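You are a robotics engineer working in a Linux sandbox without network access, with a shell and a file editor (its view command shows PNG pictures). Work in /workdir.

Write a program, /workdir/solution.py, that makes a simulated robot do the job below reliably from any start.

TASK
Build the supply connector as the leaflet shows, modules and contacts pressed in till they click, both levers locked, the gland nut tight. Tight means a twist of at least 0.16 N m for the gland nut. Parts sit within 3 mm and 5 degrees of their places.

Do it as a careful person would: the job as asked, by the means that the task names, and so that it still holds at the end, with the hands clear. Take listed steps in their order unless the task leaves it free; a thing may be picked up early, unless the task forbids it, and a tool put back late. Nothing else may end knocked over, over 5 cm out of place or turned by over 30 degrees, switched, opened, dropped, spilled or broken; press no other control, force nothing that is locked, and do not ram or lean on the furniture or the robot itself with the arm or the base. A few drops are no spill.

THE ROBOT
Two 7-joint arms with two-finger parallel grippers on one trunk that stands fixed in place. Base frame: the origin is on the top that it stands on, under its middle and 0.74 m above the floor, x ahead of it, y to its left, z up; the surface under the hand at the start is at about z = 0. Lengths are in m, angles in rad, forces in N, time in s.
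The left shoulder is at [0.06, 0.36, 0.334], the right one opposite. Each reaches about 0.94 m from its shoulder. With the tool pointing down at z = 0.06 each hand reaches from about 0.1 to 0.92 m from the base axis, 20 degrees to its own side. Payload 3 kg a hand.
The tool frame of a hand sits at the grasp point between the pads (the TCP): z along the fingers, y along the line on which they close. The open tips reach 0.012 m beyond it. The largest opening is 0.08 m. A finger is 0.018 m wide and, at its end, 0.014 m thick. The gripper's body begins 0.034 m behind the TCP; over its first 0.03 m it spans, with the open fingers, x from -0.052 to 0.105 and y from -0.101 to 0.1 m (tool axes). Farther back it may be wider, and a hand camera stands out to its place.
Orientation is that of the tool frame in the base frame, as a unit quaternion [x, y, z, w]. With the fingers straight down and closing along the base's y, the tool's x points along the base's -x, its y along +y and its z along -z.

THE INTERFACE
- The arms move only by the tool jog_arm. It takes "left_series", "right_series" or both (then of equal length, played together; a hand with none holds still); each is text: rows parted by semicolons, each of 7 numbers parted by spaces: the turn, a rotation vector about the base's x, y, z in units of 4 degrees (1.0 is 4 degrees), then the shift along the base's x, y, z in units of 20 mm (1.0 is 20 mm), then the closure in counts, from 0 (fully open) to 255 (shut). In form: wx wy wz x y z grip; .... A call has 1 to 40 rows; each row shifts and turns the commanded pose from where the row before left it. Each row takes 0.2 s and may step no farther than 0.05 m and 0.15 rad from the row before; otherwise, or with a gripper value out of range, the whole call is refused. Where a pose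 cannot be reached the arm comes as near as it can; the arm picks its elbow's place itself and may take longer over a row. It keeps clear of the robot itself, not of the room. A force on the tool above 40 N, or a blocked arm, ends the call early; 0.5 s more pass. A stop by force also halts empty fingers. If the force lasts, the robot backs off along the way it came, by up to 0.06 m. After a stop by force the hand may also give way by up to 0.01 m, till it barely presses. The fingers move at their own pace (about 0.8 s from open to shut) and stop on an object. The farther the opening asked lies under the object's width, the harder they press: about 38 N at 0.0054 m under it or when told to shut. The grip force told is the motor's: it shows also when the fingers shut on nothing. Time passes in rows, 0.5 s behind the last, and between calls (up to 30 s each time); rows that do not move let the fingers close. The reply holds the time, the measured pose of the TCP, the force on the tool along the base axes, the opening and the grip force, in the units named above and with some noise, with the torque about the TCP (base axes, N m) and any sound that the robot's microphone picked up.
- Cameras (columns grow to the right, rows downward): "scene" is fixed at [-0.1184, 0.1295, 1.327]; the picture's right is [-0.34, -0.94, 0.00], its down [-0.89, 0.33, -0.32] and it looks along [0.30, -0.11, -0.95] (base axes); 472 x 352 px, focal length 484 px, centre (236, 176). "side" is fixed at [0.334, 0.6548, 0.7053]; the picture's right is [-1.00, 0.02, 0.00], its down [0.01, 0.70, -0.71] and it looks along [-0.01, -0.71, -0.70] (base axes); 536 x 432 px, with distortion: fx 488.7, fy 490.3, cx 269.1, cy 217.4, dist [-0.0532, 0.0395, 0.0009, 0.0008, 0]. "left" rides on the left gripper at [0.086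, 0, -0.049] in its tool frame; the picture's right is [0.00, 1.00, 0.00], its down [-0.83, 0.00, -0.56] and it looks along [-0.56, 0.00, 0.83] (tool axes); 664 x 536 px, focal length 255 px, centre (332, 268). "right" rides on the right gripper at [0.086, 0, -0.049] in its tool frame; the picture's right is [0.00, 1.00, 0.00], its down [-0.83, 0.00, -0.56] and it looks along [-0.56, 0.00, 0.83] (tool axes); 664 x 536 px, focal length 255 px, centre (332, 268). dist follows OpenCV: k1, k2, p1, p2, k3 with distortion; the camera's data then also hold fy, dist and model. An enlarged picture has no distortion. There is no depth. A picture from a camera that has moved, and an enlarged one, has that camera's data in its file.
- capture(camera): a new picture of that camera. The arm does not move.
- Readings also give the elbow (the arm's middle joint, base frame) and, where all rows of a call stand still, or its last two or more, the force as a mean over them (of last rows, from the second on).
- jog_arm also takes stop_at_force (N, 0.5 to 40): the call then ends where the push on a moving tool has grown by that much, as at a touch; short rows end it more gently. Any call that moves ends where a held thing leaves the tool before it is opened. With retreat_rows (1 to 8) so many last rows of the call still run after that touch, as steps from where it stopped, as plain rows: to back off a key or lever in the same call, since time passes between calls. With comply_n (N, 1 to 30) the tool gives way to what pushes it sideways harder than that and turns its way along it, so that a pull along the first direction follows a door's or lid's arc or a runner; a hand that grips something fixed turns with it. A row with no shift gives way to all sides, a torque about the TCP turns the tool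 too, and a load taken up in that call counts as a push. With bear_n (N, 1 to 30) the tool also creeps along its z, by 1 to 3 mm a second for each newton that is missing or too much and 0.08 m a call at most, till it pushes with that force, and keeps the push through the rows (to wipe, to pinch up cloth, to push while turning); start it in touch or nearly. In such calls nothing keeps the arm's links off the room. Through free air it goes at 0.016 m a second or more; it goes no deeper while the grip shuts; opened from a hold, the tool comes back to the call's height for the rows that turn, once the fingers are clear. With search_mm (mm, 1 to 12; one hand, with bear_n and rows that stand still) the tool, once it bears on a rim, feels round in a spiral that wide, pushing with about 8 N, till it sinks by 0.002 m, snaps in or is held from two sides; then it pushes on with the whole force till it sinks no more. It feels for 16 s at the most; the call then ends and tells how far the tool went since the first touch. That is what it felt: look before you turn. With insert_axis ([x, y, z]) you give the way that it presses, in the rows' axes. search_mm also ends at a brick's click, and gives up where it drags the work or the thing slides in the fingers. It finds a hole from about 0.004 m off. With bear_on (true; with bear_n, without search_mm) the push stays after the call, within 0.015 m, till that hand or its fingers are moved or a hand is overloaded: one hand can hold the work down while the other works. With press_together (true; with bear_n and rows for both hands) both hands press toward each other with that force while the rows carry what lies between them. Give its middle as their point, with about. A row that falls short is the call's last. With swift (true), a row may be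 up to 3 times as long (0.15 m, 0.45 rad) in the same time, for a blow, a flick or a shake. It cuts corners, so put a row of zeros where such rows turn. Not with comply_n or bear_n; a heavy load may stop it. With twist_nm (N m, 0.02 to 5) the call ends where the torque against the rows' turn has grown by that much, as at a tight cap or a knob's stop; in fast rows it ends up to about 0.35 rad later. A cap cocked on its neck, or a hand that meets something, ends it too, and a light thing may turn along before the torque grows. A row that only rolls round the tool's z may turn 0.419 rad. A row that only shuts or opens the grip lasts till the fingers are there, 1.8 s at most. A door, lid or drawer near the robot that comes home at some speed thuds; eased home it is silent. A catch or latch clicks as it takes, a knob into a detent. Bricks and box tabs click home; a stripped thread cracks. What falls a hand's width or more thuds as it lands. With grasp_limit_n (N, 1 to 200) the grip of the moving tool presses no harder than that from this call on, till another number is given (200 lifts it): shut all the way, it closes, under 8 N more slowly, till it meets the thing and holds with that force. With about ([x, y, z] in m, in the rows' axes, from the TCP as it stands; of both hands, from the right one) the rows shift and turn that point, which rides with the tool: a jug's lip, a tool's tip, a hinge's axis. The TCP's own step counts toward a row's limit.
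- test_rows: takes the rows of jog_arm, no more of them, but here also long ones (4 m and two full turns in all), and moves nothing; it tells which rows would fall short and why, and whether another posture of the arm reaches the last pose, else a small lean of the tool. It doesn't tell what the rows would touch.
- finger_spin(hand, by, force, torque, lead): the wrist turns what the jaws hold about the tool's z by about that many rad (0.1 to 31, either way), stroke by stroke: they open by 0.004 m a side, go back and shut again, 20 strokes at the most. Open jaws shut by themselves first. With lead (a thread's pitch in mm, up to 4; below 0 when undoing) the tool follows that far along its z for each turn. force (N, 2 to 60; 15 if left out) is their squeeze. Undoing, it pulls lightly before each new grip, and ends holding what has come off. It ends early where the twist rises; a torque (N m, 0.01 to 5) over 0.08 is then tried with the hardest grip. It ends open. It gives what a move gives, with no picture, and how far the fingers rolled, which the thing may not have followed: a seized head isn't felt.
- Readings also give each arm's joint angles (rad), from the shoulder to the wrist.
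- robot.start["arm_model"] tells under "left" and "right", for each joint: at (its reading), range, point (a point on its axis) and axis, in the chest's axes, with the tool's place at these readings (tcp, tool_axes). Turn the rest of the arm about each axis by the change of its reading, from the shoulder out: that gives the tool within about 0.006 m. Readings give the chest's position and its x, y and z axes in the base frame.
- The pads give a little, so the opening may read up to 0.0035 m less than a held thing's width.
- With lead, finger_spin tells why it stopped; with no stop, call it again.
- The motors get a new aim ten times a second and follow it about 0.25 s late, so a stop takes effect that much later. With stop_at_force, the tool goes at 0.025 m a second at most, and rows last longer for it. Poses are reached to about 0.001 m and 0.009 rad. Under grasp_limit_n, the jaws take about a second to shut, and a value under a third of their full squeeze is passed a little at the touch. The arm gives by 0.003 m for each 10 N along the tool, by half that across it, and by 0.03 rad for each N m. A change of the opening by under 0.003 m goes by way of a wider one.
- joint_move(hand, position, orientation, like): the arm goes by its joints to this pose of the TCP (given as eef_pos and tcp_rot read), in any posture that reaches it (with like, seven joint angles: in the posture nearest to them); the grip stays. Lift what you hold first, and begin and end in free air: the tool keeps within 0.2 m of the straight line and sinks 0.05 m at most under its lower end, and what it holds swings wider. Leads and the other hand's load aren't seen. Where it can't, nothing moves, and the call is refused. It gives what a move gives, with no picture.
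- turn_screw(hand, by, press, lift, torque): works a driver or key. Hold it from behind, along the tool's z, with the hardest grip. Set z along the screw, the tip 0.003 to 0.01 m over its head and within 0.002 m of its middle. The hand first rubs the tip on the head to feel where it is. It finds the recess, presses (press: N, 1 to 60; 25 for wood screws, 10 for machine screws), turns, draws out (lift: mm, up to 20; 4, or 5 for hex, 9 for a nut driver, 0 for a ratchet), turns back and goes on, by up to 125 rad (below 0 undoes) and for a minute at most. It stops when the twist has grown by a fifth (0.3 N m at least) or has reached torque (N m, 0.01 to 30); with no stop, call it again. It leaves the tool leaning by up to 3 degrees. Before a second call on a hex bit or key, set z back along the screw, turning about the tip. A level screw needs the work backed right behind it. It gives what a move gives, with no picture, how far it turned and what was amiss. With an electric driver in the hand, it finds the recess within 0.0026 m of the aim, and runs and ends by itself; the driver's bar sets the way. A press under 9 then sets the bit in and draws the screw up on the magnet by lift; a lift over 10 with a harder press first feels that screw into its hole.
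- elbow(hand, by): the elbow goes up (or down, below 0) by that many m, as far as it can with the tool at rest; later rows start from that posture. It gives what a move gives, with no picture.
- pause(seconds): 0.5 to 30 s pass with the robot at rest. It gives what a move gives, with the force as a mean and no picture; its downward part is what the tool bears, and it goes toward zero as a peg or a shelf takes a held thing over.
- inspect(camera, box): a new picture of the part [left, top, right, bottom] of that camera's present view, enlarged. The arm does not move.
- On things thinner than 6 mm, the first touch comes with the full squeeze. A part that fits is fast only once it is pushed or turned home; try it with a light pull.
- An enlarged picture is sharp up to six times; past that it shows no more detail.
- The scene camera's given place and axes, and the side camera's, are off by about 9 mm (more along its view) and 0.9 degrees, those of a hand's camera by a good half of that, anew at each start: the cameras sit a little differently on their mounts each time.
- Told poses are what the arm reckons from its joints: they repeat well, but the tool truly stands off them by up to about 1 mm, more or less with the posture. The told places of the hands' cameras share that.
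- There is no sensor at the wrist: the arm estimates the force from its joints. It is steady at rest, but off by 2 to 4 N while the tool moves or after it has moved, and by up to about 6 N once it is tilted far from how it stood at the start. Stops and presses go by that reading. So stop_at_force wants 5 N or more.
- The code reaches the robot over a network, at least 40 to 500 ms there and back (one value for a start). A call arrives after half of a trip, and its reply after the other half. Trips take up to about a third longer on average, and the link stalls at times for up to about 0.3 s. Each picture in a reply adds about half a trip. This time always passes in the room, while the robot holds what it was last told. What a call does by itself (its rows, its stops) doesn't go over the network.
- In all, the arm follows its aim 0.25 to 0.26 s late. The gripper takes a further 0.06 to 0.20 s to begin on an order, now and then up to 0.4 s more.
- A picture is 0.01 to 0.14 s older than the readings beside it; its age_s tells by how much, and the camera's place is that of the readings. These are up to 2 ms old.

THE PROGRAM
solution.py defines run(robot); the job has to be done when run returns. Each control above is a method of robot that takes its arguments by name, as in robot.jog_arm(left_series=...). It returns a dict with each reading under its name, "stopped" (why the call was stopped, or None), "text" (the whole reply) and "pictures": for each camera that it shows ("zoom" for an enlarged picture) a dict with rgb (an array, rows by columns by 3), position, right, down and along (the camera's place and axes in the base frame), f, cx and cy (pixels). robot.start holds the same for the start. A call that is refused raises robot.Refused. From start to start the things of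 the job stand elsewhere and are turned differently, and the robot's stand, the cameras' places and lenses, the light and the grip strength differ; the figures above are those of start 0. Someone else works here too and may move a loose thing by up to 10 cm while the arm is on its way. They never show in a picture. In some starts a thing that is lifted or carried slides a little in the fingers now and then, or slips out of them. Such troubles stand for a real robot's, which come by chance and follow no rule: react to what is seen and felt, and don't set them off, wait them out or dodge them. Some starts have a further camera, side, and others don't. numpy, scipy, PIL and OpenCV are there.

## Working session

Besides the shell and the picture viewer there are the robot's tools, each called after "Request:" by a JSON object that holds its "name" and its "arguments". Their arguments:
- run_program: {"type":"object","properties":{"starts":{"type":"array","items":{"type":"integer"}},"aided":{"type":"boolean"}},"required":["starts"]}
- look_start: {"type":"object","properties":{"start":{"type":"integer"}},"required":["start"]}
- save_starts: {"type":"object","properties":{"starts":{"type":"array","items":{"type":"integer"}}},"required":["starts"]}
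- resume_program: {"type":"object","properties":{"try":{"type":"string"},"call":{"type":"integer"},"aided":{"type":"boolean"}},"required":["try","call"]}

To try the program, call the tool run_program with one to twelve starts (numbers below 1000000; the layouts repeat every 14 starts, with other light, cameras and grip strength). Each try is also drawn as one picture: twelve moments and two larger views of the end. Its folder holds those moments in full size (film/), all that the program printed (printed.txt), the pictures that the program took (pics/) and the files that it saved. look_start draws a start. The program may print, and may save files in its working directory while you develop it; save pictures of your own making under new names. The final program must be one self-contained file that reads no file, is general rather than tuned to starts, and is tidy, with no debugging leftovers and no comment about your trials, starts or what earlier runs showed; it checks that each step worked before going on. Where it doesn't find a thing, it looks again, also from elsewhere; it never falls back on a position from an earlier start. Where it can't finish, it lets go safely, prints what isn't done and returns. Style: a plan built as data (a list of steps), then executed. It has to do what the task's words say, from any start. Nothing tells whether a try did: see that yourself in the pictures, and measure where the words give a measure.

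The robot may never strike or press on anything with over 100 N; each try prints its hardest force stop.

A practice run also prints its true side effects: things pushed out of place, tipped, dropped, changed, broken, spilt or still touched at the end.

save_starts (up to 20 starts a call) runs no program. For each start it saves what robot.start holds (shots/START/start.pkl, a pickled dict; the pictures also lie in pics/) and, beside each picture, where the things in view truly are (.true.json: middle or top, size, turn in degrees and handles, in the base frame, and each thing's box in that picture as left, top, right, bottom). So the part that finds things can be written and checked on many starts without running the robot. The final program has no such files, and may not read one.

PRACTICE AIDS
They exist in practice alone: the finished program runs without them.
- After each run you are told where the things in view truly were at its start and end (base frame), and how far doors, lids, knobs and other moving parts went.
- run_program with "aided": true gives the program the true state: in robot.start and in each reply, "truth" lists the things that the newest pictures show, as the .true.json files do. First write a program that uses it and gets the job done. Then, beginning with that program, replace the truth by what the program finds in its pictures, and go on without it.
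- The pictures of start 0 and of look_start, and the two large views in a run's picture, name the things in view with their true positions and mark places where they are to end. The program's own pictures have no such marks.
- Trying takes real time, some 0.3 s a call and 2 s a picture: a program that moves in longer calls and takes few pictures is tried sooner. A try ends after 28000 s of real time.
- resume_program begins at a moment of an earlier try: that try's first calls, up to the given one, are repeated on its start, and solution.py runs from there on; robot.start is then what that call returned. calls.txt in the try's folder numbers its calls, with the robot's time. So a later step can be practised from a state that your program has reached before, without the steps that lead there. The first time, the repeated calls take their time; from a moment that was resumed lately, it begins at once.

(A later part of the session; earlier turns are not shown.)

View /workdir/w/v.png

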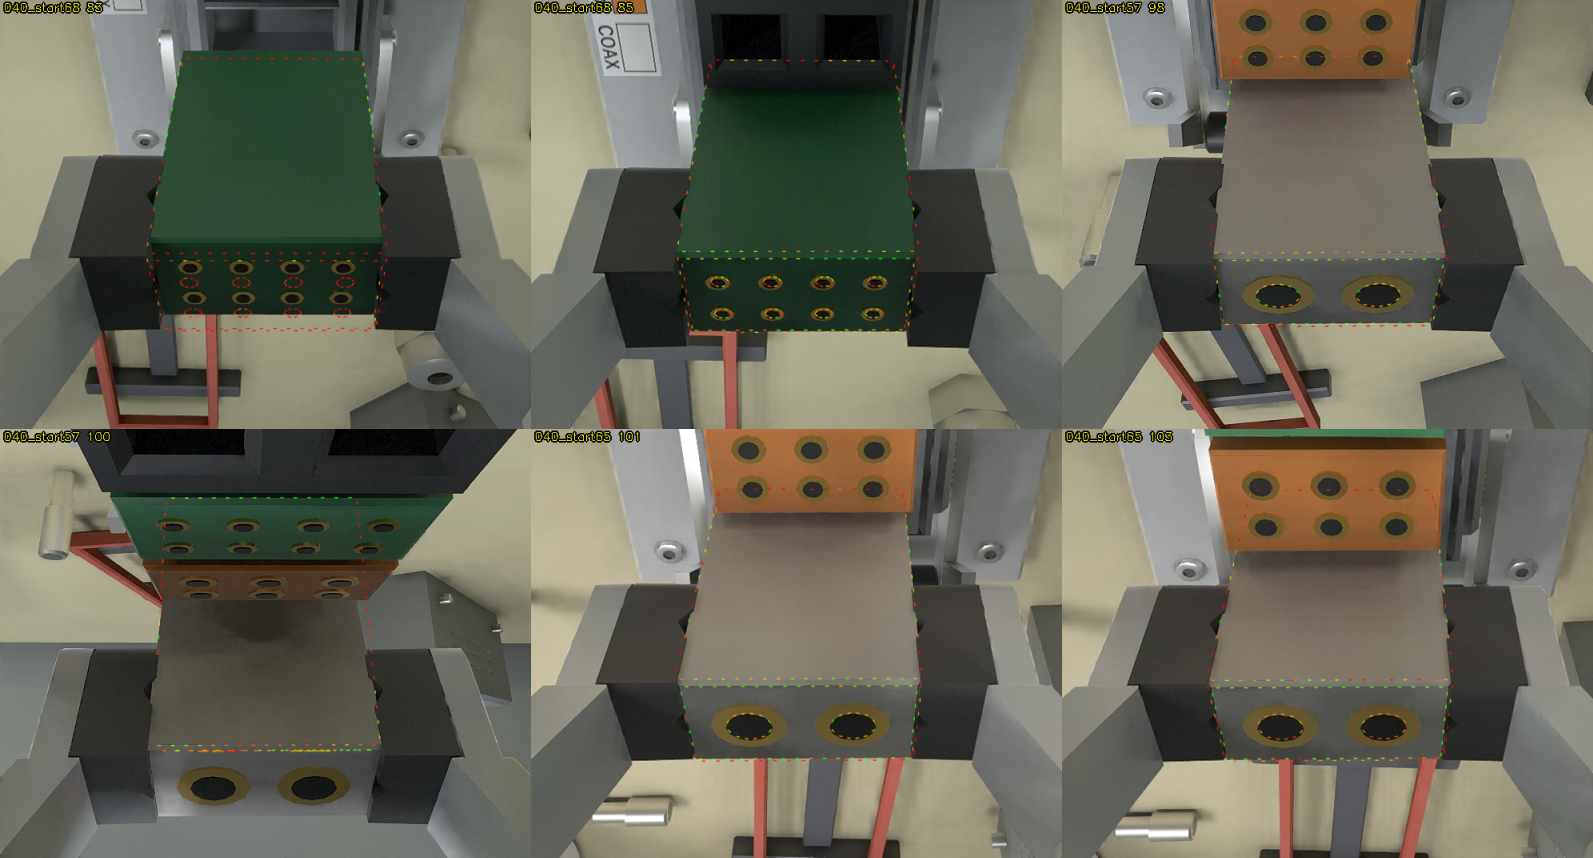

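```bash
cd /workdir; wc -l src/*; cat src/i_skills.py
```

```text
   161 src/a_head.py
   143 src/b_kin.py
   180 src/c_parts.py
   211 src/d_sight.py
   138 src/e_paths.py
   278 src/f_cell.py
   205 src/g_find.py
   309 src/g_survey.py
   221 src/h_grasps.py
   430 src/i_skills.py
   102 src/z_plan.py
  2378 total


# ---------------------------------------------------------------- handling

@dataclass
class Fitting:
    """How a kind of part goes in. Heights count from its seat, in mm."""
    clear: float        # where it is free of everything
    mouth: float        # where it first meets its guide
    guided: float       # where it may be let go at the latest
    force: float        # how hard it is pressed home, in N
    pads: tuple         # for each press with the fingertips, the places (mm) where they may bear
    clicks: bool = False
    straddle: float = 0.0   # how far the fingers are open for that


FITTINGS = {
    "frame": Fitting(40, 9, 3, 8, ([(0, 41, 16.4)], [(0, -41, 16.4)])),
    "module": Fitting(52, 15, 7, 22, ([(0, 0, 36), (0, 3, 36), (0, -3, 36)],), True),
    "contact": Fitting(45, 16, 7, 25, ([(0, 0, 34), (3, 0, 34), (-3, 0, 34)],), True),
    "gasket": Fitting(80, 13, 7, 8, tuple([(0, side * y, 6) for y in (45, 35, 25)] for side in (1, -1)), straddle=0.049),
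    "hood": Fitting(75, 7, 0, 10, ([(0, 45, 66)], [(0, -45, 66)])),
    "plug": Fitting(40, 14, 5, 8, ([(0, 0, 24)],)),
    "nut": Fitting(45, 8, 2, 4, ([(0, 0, 26)],)),
}
DOWN = [0.0, 0.0, -1.0]
SOFT_GRIP, FULL_GRIP = 2, 200      # N


def box_round(thing, margin, pose=None):
    """Corners of a box that holds a thing with a margin."""
    points = (pose or thing.pose)(thing.shape.skin)
    return (points[:, None] + margin * np.r_[np.eye(3), -np.eye(3)]).reshape(-1, 3)


def convincing(cell, thing, fit):
    """Whether enough of a thing's edges show; a contact mirrors its surroundings and shows fewer."""
    return fit.share > (0.3 if thing.kind == "contact" else 0.4) - 0.03 * min(cell.tries, 4) and fit.amount > 8


def look_in_hand(cell, hand):
    """Measures how the held part sits in the fingers."""
    thing, held = cell.loads[hand]
    if thing.gives:
        thing.squash = min((cell.opening(hand) + 1.2 * MM) / thing.width, 1)
    view = cell.look(hand, box_round(thing, 12 * MM, cell.tool(hand) * held))
    tool, others = cell.tool(hand), cell.solids()

    def fitted(shift, angle):
        start = (tool * held).turned(tool.R[:, 1] * angle, tool(Z * PAD_MIDDLE)).shifted(shift)
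        slides = freedom(tool.R.T * np.array([[5], [1], [5]]) * MM, [tool.R[:, 1] * 7 * DEG])
        fit = fit_shape([view], thing.shape, start, slides, others, guesses=2)
        return fit_shape([view], thing.shape, fit.pose, any_way(0.7 * MM, 0.7 * DEG), others, guesses=0)

    fit = fitted(0 * Z, 0)
    if fit.share < 0.5:
        slid = max((fitted(-Z * drop * MM, angle * DEG) for drop in (0, 9) for angle in (-26, -13, 0, 13, 26)),
                   key=lambda fit: fit.share)
        fit = slid if slid.share > fit.share + 0.06 else fit
    now = tool.inv() * fit.pose
    DEBUG("held", thing.name, "moved", ((now(thing.shape.middle) - held(thing.shape.middle)) * 1e3).round(1), (turn_of(now.R @ held.R.T) / DEG).round(1), "%.2f %d" % (fit.share, fit.amount))
    if not convincing(cell, thing, fit):
        raise Trouble(f"the {thing.name} does not sit in the fingers as it should")
    cell.loads[hand] = thing, now


def look_at_host(cell, hand, host):
    """Where a fitted thing stands as a camera sees it from where it is."""
    view = cell.look(hand, box_round(host, 3 * MM))
    return host_in(cell, hand, view, host)


def host_in(cell, hand, view, host):
    others = cell.solids([host])
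    if cell.loads[hand]:
        others += cell.loads[hand][0].shape.solids.placed(cell.tool(hand) * cell.loads[hand][1])
    ways = freedom([X * 2.5 * MM, Y * 2.5 * MM, Z * 0.7 * MM], [Z * DEG])
    fit = fit_shape([view], host.shape, host.pose, ways, others, guesses=2)
    DEBUG("host", host.name, show(fit.pose), "moved", ((fit.pose.p - host.pose.p) * 1e3).round(1), "%.2f %d" % (fit.share, fit.amount))
    return fit.pose if fit.share > 0.3 and fit.amount > 8 else host.pose


def rise(cell, hand, height=HOVER):
    """Straight up from where the hand is, as far as the arm reaches."""
    cell.jog(hand, [cell.aims[hand].shifted(Z * height)], 0.07, rest=1)


def let_go(cell, hand):
    thing, held = cell.loads[hand]
    thing.pose, thing.squash, cell.loads[hand] = cell.tool(hand) * held, 1.0, None
    cell.aims[hand] = cell.tool(hand)
    cell.set_fingers(hand, max(cell.opening(hand), thing.width) + LETTING_GO, grasp_limit_n=FULL_GRIP)
    rise(cell, hand)


def take(cell, thing, pick):
    """Looks at a part from above it, grips it and lifts it."""
    hand, thing.pose, thing.width = pick.hand, pick.pose, pick.grasp.width
    cell.take_turn(hand)
    cell.set_fingers(hand, pick.opening, grasp_limit_n=FULL_GRIP)
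    cell.go(hand, pick.postures)
    view = cell.look(hand, box_round(thing, 14 * MM))
    ways = freedom(np.diag([6, 6, 1.5]) * MM, [Z * min(10 * DEG, 6 * MM / thing.shape.radius)])
    fit = fit_shape([view], thing.shape, thing.pose, ways, cell.solids([thing]), guesses=3)
    DEBUG("loose", thing.name, show(fit.pose), "moved", ((fit.pose.p - thing.pose.p) * 1e3).round(1), "%.2f %d" % (fit.share, fit.amount))
    if not convincing(cell, thing, fit):
        cell.lose(thing, "is not where it was")
    thing.pose = fit.pose if thing.shape.symmetry or fit.pose.R[2, 2] < 0.99 else Pose(fit.pose.p, thing.pose.R)
    if np.linalg.norm(thing.middle - pick.pose(thing.shape.middle)) > 5 * MM:
        raise Trouble(f"the {thing.name} has shifted")
    grip = pick.nudge.tool(thing.pose * pick.grasp.tool)
    cell.settle(hand, backed(grip, 0.7 * HOVER), within=0.6 * MM)
    if cell.jog(hand, [grip], 0.025, rest=2, stop_at_force=8) and cell.tool(hand).gap(grip)[0] > 2.5 * MM:
        rise(cell, hand)
        cell.lose(thing, "was in the way of the fingers")
    width = cell.set_fingers(hand, 0, grasp_limit_n=SOFT_GRIP if thing.gives else FULL_GRIP)
    DEBUG("gripped", round(width * 1e3, 1), (cell.tool(hand).p - grip.p) * 1e3)
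    if not (0.3 * thing.width if thing.gives else max(thing.width - 4.5 * MM, 1.2 * MM)) < width < thing.width + 2.5 * MM:
        cell.set_fingers(hand, pick.opening, grasp_limit_n=FULL_GRIP)
        rise(cell, hand)
        cell.lose(thing, "was not between the fingers")
    cell.loads[hand] = thing, cell.tool(hand).inv() * grip * pick.grasp.tool.inv()
    rise(cell, hand)
    look_in_hand(cell, hand)


def deliver(cell, hand, goals):
    """Brings the held part above the handiest of some goals; tells which."""
    number, q = plan_delivery(cell, hand, goals)
    if number is None:
        raise Trouble(f"the {cell.loads[hand][0].name} cannot be brought there as it is held")
    cell.go(hand, q)
    return number


def put_down(cell, hand):
    """Sets the held part down on open bench."""
    thing = cell.loads[hand][0]
    goals = free_spots(cell, thing)
    goal = goals.poses[deliver(cell, hand, goals)]
    try:
        look_in_hand(cell, hand)
    except Lost:
        raise
    except Trouble:
        print(f"Putting the {thing.name} down by feel.")
    home = goal * cell.loads[hand][1].inv()
    cell.jog(hand, [home.shifted(Z * 0.02)], 0.06)
    cell.jog(hand, [home.shifted(-Z * MM)], 0.012, stop_at_force=6)
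    let_go(cell, hand)
    thing.pose = goal.shifted(-Z * thing.shape.solids.placed(goal).lowest())


def regrip(cell, thing):
    """Moves a part that cannot go straight to its seat onto open bench, turning it upright as far as may be."""
    goals = free_spots(cell, thing)
    for nudge in NUDGES:
        pick = plan_pick(cell, thing, goals, nudge)
        if pick:
            take(cell, thing, pick)
            return put_down(cell, pick.hand)
    cell.lose(thing, "cannot be gripped where it seems to lie")


# ----------------------------------------------------------------- fitting

def seat_goals(thing, seat):
    fitting = FITTINGS[thing.kind]
    lifts = np.unique(np.linspace(0, fitting.guided, 4)) * MM
    poses = [twin.shifted(Z * lift) for twin in twins(thing, seat) for lift in lifts]
    return Goals(poses, np.resize(lifts, len(poses)) / (4 * MM), fitting.clear * MM)


def line_up(cell, hand, host, seat, height):
    """Brings the held part to a height above its seat, by sight; returns the tool's pose for the seat itself."""
    for round_ in range(4):
        look_in_hand(cell, hand)
        home = look_at_host(cell, hand, host) * seat * cell.loads[hand][1].inv()
        miss = np.linalg.norm((home.p - cell.tool(hand).p)[:2])
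        cell.settle(hand, home.shifted(Z * (height + 8 * MM * (round_ == 0))), 0.06)
        if round_ and miss < 1.5 * MM:
            break
    return home


def insert(cell, hand, host, seat, lift):
    """Lowers the held part into its guide, down to a lift above its seat, and presses it home if that is none.

    Returns by how much the hand felt it too high; a soft part tells nothing.
    """
    thing = cell.loads[hand][0]
    fitting = FITTINGS[thing.kind]
    for _ in range(2):
        if thing.kind == "gasket":
            line_up(cell, hand, host, seat, 0.045)
        home = line_up(cell, hand, host, seat, (fitting.mouth + 4) * MM)

        def height():
            return cell.tool(hand).p[2] - home.p[2]

        depth = lift + 1.5 * MM if thing.kind == "gasket" else lift or -2 * MM
        cell.jog(hand, [home.shifted(Z * depth)], 0.01, rest=2, stop_at_force=10 if fitting.force > 5 else 6)
        DEBUG("in", ((cell.tool(hand).p - home.p) * 1e3).round(1), cell.force(hand), "lift", lift * 1e3)
        inside = max(lift + 2.5 * MM, 0.5 * fitting.mouth * MM)
        if height() > inside:
            cell.jog(hand, [], rest=4, bear_n=min(fitting.force, 12), search_mm=4, insert_axis=DOWN)
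            DEBUG("search", ((cell.tool(hand).p - home.p) * 1e3).round(1), cell.force(hand), cell.now["text"][-300:])
        if height() < inside:
            break
        rise(cell, hand, (fitting.mouth + 14) * MM - height())
    else:
        raise Trouble(f"the {thing.name} does not go in")
    if not lift and thing.kind not in ("gasket", "nut"):
        push_home(cell, hand, home, fitting)
    return np.inf if thing.kind == "gasket" else height()


def push_home(cell, hand, home, fitting):
    """Pushes straight down with the force for a fitting, and once more harder if that has to click and doesn't."""
    for force in (fitting.force, fitting.force + 7):
        cell.jog(hand, [cell.aims[hand].shifted(Z * (home.p[2] - cell.aims[hand].p[2] - force * 0.5 * MM))], 0.009,
                 rest=2, stop_at_force=force)
        DEBUG("push", force, ((cell.tool(hand).p - home.p) * 1e3).round(1), cell.force(hand), cell.clicks)
        if cell.clicks or not fitting.clicks:
            return


def excess_height(cell, hand, thing, host, seat):
    """Looks by how much a part stands above its seat."""
    view = cell.look(hand, box_round(thing, 16 * MM))
    thing.pose = host_in(cell, hand, view, host) * seat
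    others, fits = cell.solids([thing]), []
    for height in np.arange(0, FITTINGS[thing.kind].mouth + 1, 5) * MM:
        ways = freedom([X * 0.8 * MM, Y * 0.8 * MM, Z * 4 * MM], [Z * DEG])
        fits.append(fit_shape([view], thing.shape, thing.pose.shifted(Z * height), ways, others))
    fit = max(fits, key=lambda fit: fit.share - 8 * abs(fit.pose.p[2] - thing.pose.p[2]))
    DEBUG("seated", thing.name, show(fit.pose), ((fit.pose.p - thing.pose.p) * 1e3).round(1), "%.2f %d" % (fit.share, fit.amount), "clicks", cell.clicks)
    if fit.share < 0.25:
        cell.lose(thing, "is not in its seat")
    return fit.pose.p[2] - thing.pose.p[2]


def reach(cell, tools, costs, opening, without, approach=HOVER):
    """Brings the handier hand above the best of some tool poses; returns the hand and the pose's number."""
    options = []
    for hand in HANDS:
        space = cell.space(hand, without, other_at_rest=True)
        slack = space.tool_slack(np.array([tool.p for tool in tools]), np.array([tool.R for tool in tools]), opening)
        costs_here = np.where(slack > 0, costs + MM / (np.abs(slack) + MM), np.inf)
        options.append((*handiest(cell, space, tools, costs_here, approach), hand))
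    _, number, q, hand = min(options, key=lambda option: option[0])
    if number is None:
        raise Trouble("no hand can get there")
    cell.take_turn(hand)
    cell.set_fingers(hand, opening, grasp_limit_n=FULL_GRIP)
    cell.go(hand, q)
    return hand, number


def press(cell, thing, host, seat):
    """Presses a part home with the fingertips; returns the hand and by how much each press found it too high."""
    fitting, heights = FITTINGS[thing.kind], []
    for spots in fitting.pads:
        yaws = np.array([90, 270] if fitting.straddle else [90, 270, 0, 180]) * DEG
        tips = [seat * Pose(np.array(spot) * MM + Z * FINGER_TIP, pointing_down(yaw)) for spot in spots for yaw in yaws]
        costs = np.repeat(np.arange(len(spots)), len(yaws))
        hand, number = reach(cell, [host.pose * tip.shifted(Z * MM) for tip in tips], costs, fitting.straddle, [thing])
        home = look_at_host(cell, hand, host) * tips[number]
        cell.settle(hand, home.shifted(Z * (fitting.mouth + 5) * MM))
        push_home(cell, hand, home, fitting)
        heights.append(cell.tool(hand).p[2] - home.p[2])
        DEBUG("pressed", np.round(heights[-1] * 1e3, 1), cell.force(hand), cell.clicks)
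        rise(cell, hand)
    return hand, np.array(heights)


def in_guide(thing, seat):
    """Whether a part stands in the mouth of its seat."""
    for twin in twins(thing, thing.pose):
        offset = seat.inv() * twin
        if (np.hypot(*offset.p[:2]) < 3 * MM and offset.p[2] < (FITTINGS[thing.kind].mouth - 2) * MM
                and seat.gap(twin)[1] < 12 * DEG):
            return True
    return False


def put_in(cell, thing, host, seat):
    """Takes a loose part to its seat and lets it go there; returns the hand and by how much it felt too high."""
    for _ in range(3):
        goals = seat_goals(thing, host.pose * seat)
        pick = plan_pick(cell, thing, goals)
        if pick:
            break
        regrip(cell, thing)
    else:
        raise Trouble(f"no grip takes the {thing.name} to its seat")
    take(cell, thing, pick)
    goal = host.pose.inv() * goals.poses[deliver(cell, pick.hand, goals)]
    cell.clicks, lift = 0, round(goal.p[2] - seat.p[2], 4)
    felt = insert(cell, pick.hand, host, goal.shifted(-Z * lift), lift)
    let_go(cell, pick.hand)
    return pick.hand, felt


def fit_part(cell, name, host_name, seat):
    """Puts a part into its seat on a host, presses it home and checks that it is."""
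    if name not in cell.things:
        search(cell, cell.last_seen)
    if name not in cell.things:
        raise Trouble(f"the {name} is nowhere to be seen")
    thing, host = cell.things[name], cell.things[host_name]
    clicks = FITTINGS[thing.kind].clicks
    if thing.jammed or not in_guide(thing, host.pose * seat):
        thing.jammed = False
        hand, felt = put_in(cell, thing, host, seat)
        seen = excess_height(cell, hand, thing, host, seat)
        thing.fitted = cell.clicks > 0 and seen < 6 * MM if clicks else max(felt, seen) < 2 * MM
    thing.pose = host.pose * seat
    if thing.fitted:
        return
    hand, felt = press(cell, thing, host, seat)
    if felt.min() < -3.2 * MM:
        cell.lose(thing, "is not in its seat")
    seen = excess_height(cell, hand, thing, host, seat)
    excess = (felt.max() + max(seen, 0)) / 2
    thing.fitted = cell.clicks > 0 and seen < 6 * MM or excess < 1.2 * MM if clicks else excess < 2.2 * MM
    thing.jammed = not thing.fitted and felt.max() > 5 * MM
    thing.pose = (host.pose * seat).shifted(Z * felt.mean() * thing.jammed)
    if not thing.fitted:
        raise Trouble(f"the {name} does not go home")


# ------------------------------------------------------- levers and the nut

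def lever_path(base, name, R, angles):
    """Tool poses that keep the pads on a lever's roller at some angles."""
    return [Pose((base * lever_pose(name, angle)).p - R[:, 2] * PAD_MIDDLE, R) for angle in angles]


def reach_lever(cell, lever, start):
    """Brings an open hand before a lever that is raised by an angle; returns the hand and its axes."""
    outward, options = cell.housing.R @ rot(Z, LEVERS[lever.name]) @ Y, []
    for hand, lean, side in product(HANDS, np.radians([25, 15, 35, 45, 55]), (1, -1)):
        along, closing = -Z * np.cos(lean) - outward * np.sin(lean), side * np.cross(outward, Z)
        R = np.c_[np.cross(closing, along), closing, along]
        path = lever_path(cell.housing, lever.name, R, np.linspace(LEVER_TRAVEL, start, 5))
        path = [backed(path[0], 0.04), *path, backed(path[-1])]
        space = cell.space(hand, [lever], other_at_rest=True)
        slack = space.tool_slack(np.array([tool.p for tool in path]), R, WIDEST).min()
        q, cost = cell.ranked(hand, *space.postures_along(path), REST_POSTURE) if slack > 0 else ((), ())
        if len(q):
            options.append((0.5 * cost[0] + 3 * abs(lean - 25 * DEG) + 3 * MM / (slack + MM), len(options), hand, R, q))
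    if not options:
        raise Trouble(f"no hand can get at the {lever.name}")
    _, _, hand, R, q = sorted(options)[cell.tries // 2 % len(options)]
    cell.take_turn(hand)
    cell.set_fingers(hand, WIDEST, grasp_limit_n=FULL_GRIP)
    cell.go(hand, q)
    return hand, R


def grips_lever(cell, hand):
    return abs(cell.set_fingers(hand, 0) - LEVER_WIDTH) < 5 * MM


def lock_lever(cell, name):
    """Takes a lever by the ends of its roller, swings it up to its stop and feels that it stays there."""
    lever, start = cell.things[name], (0, 1, 0, 0.5)[cell.tries % 4] * LEVER_TRAVEL
    hand, R = reach_lever(cell, lever, start)
    base = look_at_host(cell, hand, cell.things["housing"])
    angles = np.arange(start, LEVER_TRAVEL + 9 * DEG, 4 * DEG)
    path, locked = lever_path(base, name, R, angles), False
    cell.settle(hand, backed(path[0], 0.035))
    cell.jog(hand, [path[0]], 0.025, rest=2, stop_at_force=8)
    if cell.tool(hand).gap(path[0])[0] < 4 * MM and grips_lever(cell, hand):
        unloaded = cell.force(hand)
        stopped = (cell.jog(hand, path[:-4], 0.025, stop_at_force=30)
                   or cell.jog(hand, path[-4:], 0.008, rest=2, stop_at_force=20))
        angle = angles[np.argmin([cell.tool(hand).gap(tool)[0] for tool in path])]
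        at_stop = stopped or np.linalg.norm(cell.force(hand) - unloaded) > 10
        DEBUG("swung", ((cell.tool(hand).p - path[-3].p) * 1e3).round(1), cell.force(hand), cell.opening(hand), angle / DEG, at_stop)
        lever.pose, cell.aims[hand] = cell.housing * lever_pose(name, min(angle, LEVER_TRAVEL)), cell.tool(hand)
        cell.set_fingers(hand, WIDEST)
        locked = at_stop and angle > LEVER_TRAVEL - 6 * DEG and grips_lever(cell, hand)
    cell.set_fingers(hand, WIDEST)
    cell.jog(hand, [backed(cell.tool(hand), 0.04)], 0.06, rest=2)
    if not locked:
        raise Trouble(f"the {name} is not locked")


def nut_in(cell, hand, nut, hood):
    """Looks how the nut sits on the hood's thread."""
    view = cell.look(hand, box_round(nut, 0.03))
    base = host_in(cell, hand, view, hood)
    start = base * hood.pose.inv() * nut.pose
    ways = freedom([X * MM, Y * MM, Z * 5 * MM], [Z * 12 * DEG])
    fit = max((fit_shape([view], nut.shape, start * Pose(R=rot(Z, yaw * DEG)), ways, cell.solids([nut]), guesses=2)
               for yaw in (0, 20, -20)), key=lambda fit: fit.share)
    DEBUG("nut", show(base.inv() * fit.pose), "%.2f" % fit.share)
    if fit.share < 0.3:
        cell.lose(nut, "is not on the thread")
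    return fit.pose, (base.inv() * fit.pose).p[2]


def tighten_nut(cell, seat, home, twist):
    """Screws the nut down from its seat on the thread to its home height, until it takes a twist."""
    if "nut" not in cell.things or not cell.things["nut"].fitted:
        fit_part(cell, "nut", "hood", seat)
    nut, hood = cell.things["nut"], cell.things["hood"]
    grip = Pose(Z * (11.5 * MM + PAD_MIDDLE), pointing_down(90 * DEG))
    tools = [twin * grip for twin in twins(nut, nut.pose)]
    hand, number = reach(cell, tools, np.zeros(len(tools)), 0.052, [nut])
    pose, _ = nut_in(cell, hand, nut, hood)
    tool = min((twin * grip for twin in twins(nut, pose)), key=lambda tool: tool.gap(tools[number])[1])
    cell.settle(hand, tool.shifted(Z * 0.03))
    if cell.jog(hand, [tool], 0.025, rest=2, stop_at_force=8) and cell.tool(hand).gap(tool)[0] > 3 * MM:
        raise Trouble("the fingers do not get round the nut")
    tight = 0
    for _ in range(5):
        reply = cell.ask("finger_spin", hand=hand, by=3.0 if tight else 20.0, force=15, torque=twist, lead=1.5)
        DEBUG("spun", ((cell.tool(hand).p - tool.p) * 1e3).round(1), cell.joints(hand)[6], reply["text"][-400:])
        tight = tight + 1 if "rose to the torque" in reply["text"] else 0
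        if tight == 2:
            break
    cell.aims[hand], cell.openings[hand] = cell.tool(hand), max(cell.opening(hand), 0.05)
    rise(cell, hand)
    _, height = nut_in(cell, hand, nut, hood)
    nut.pose = hood.pose * Pose(Z * np.clip(height, home, seat.p[2]))
    if tight < 2 or height > home + 2.2 * MM:
        raise Trouble("the nut is not tight")
```

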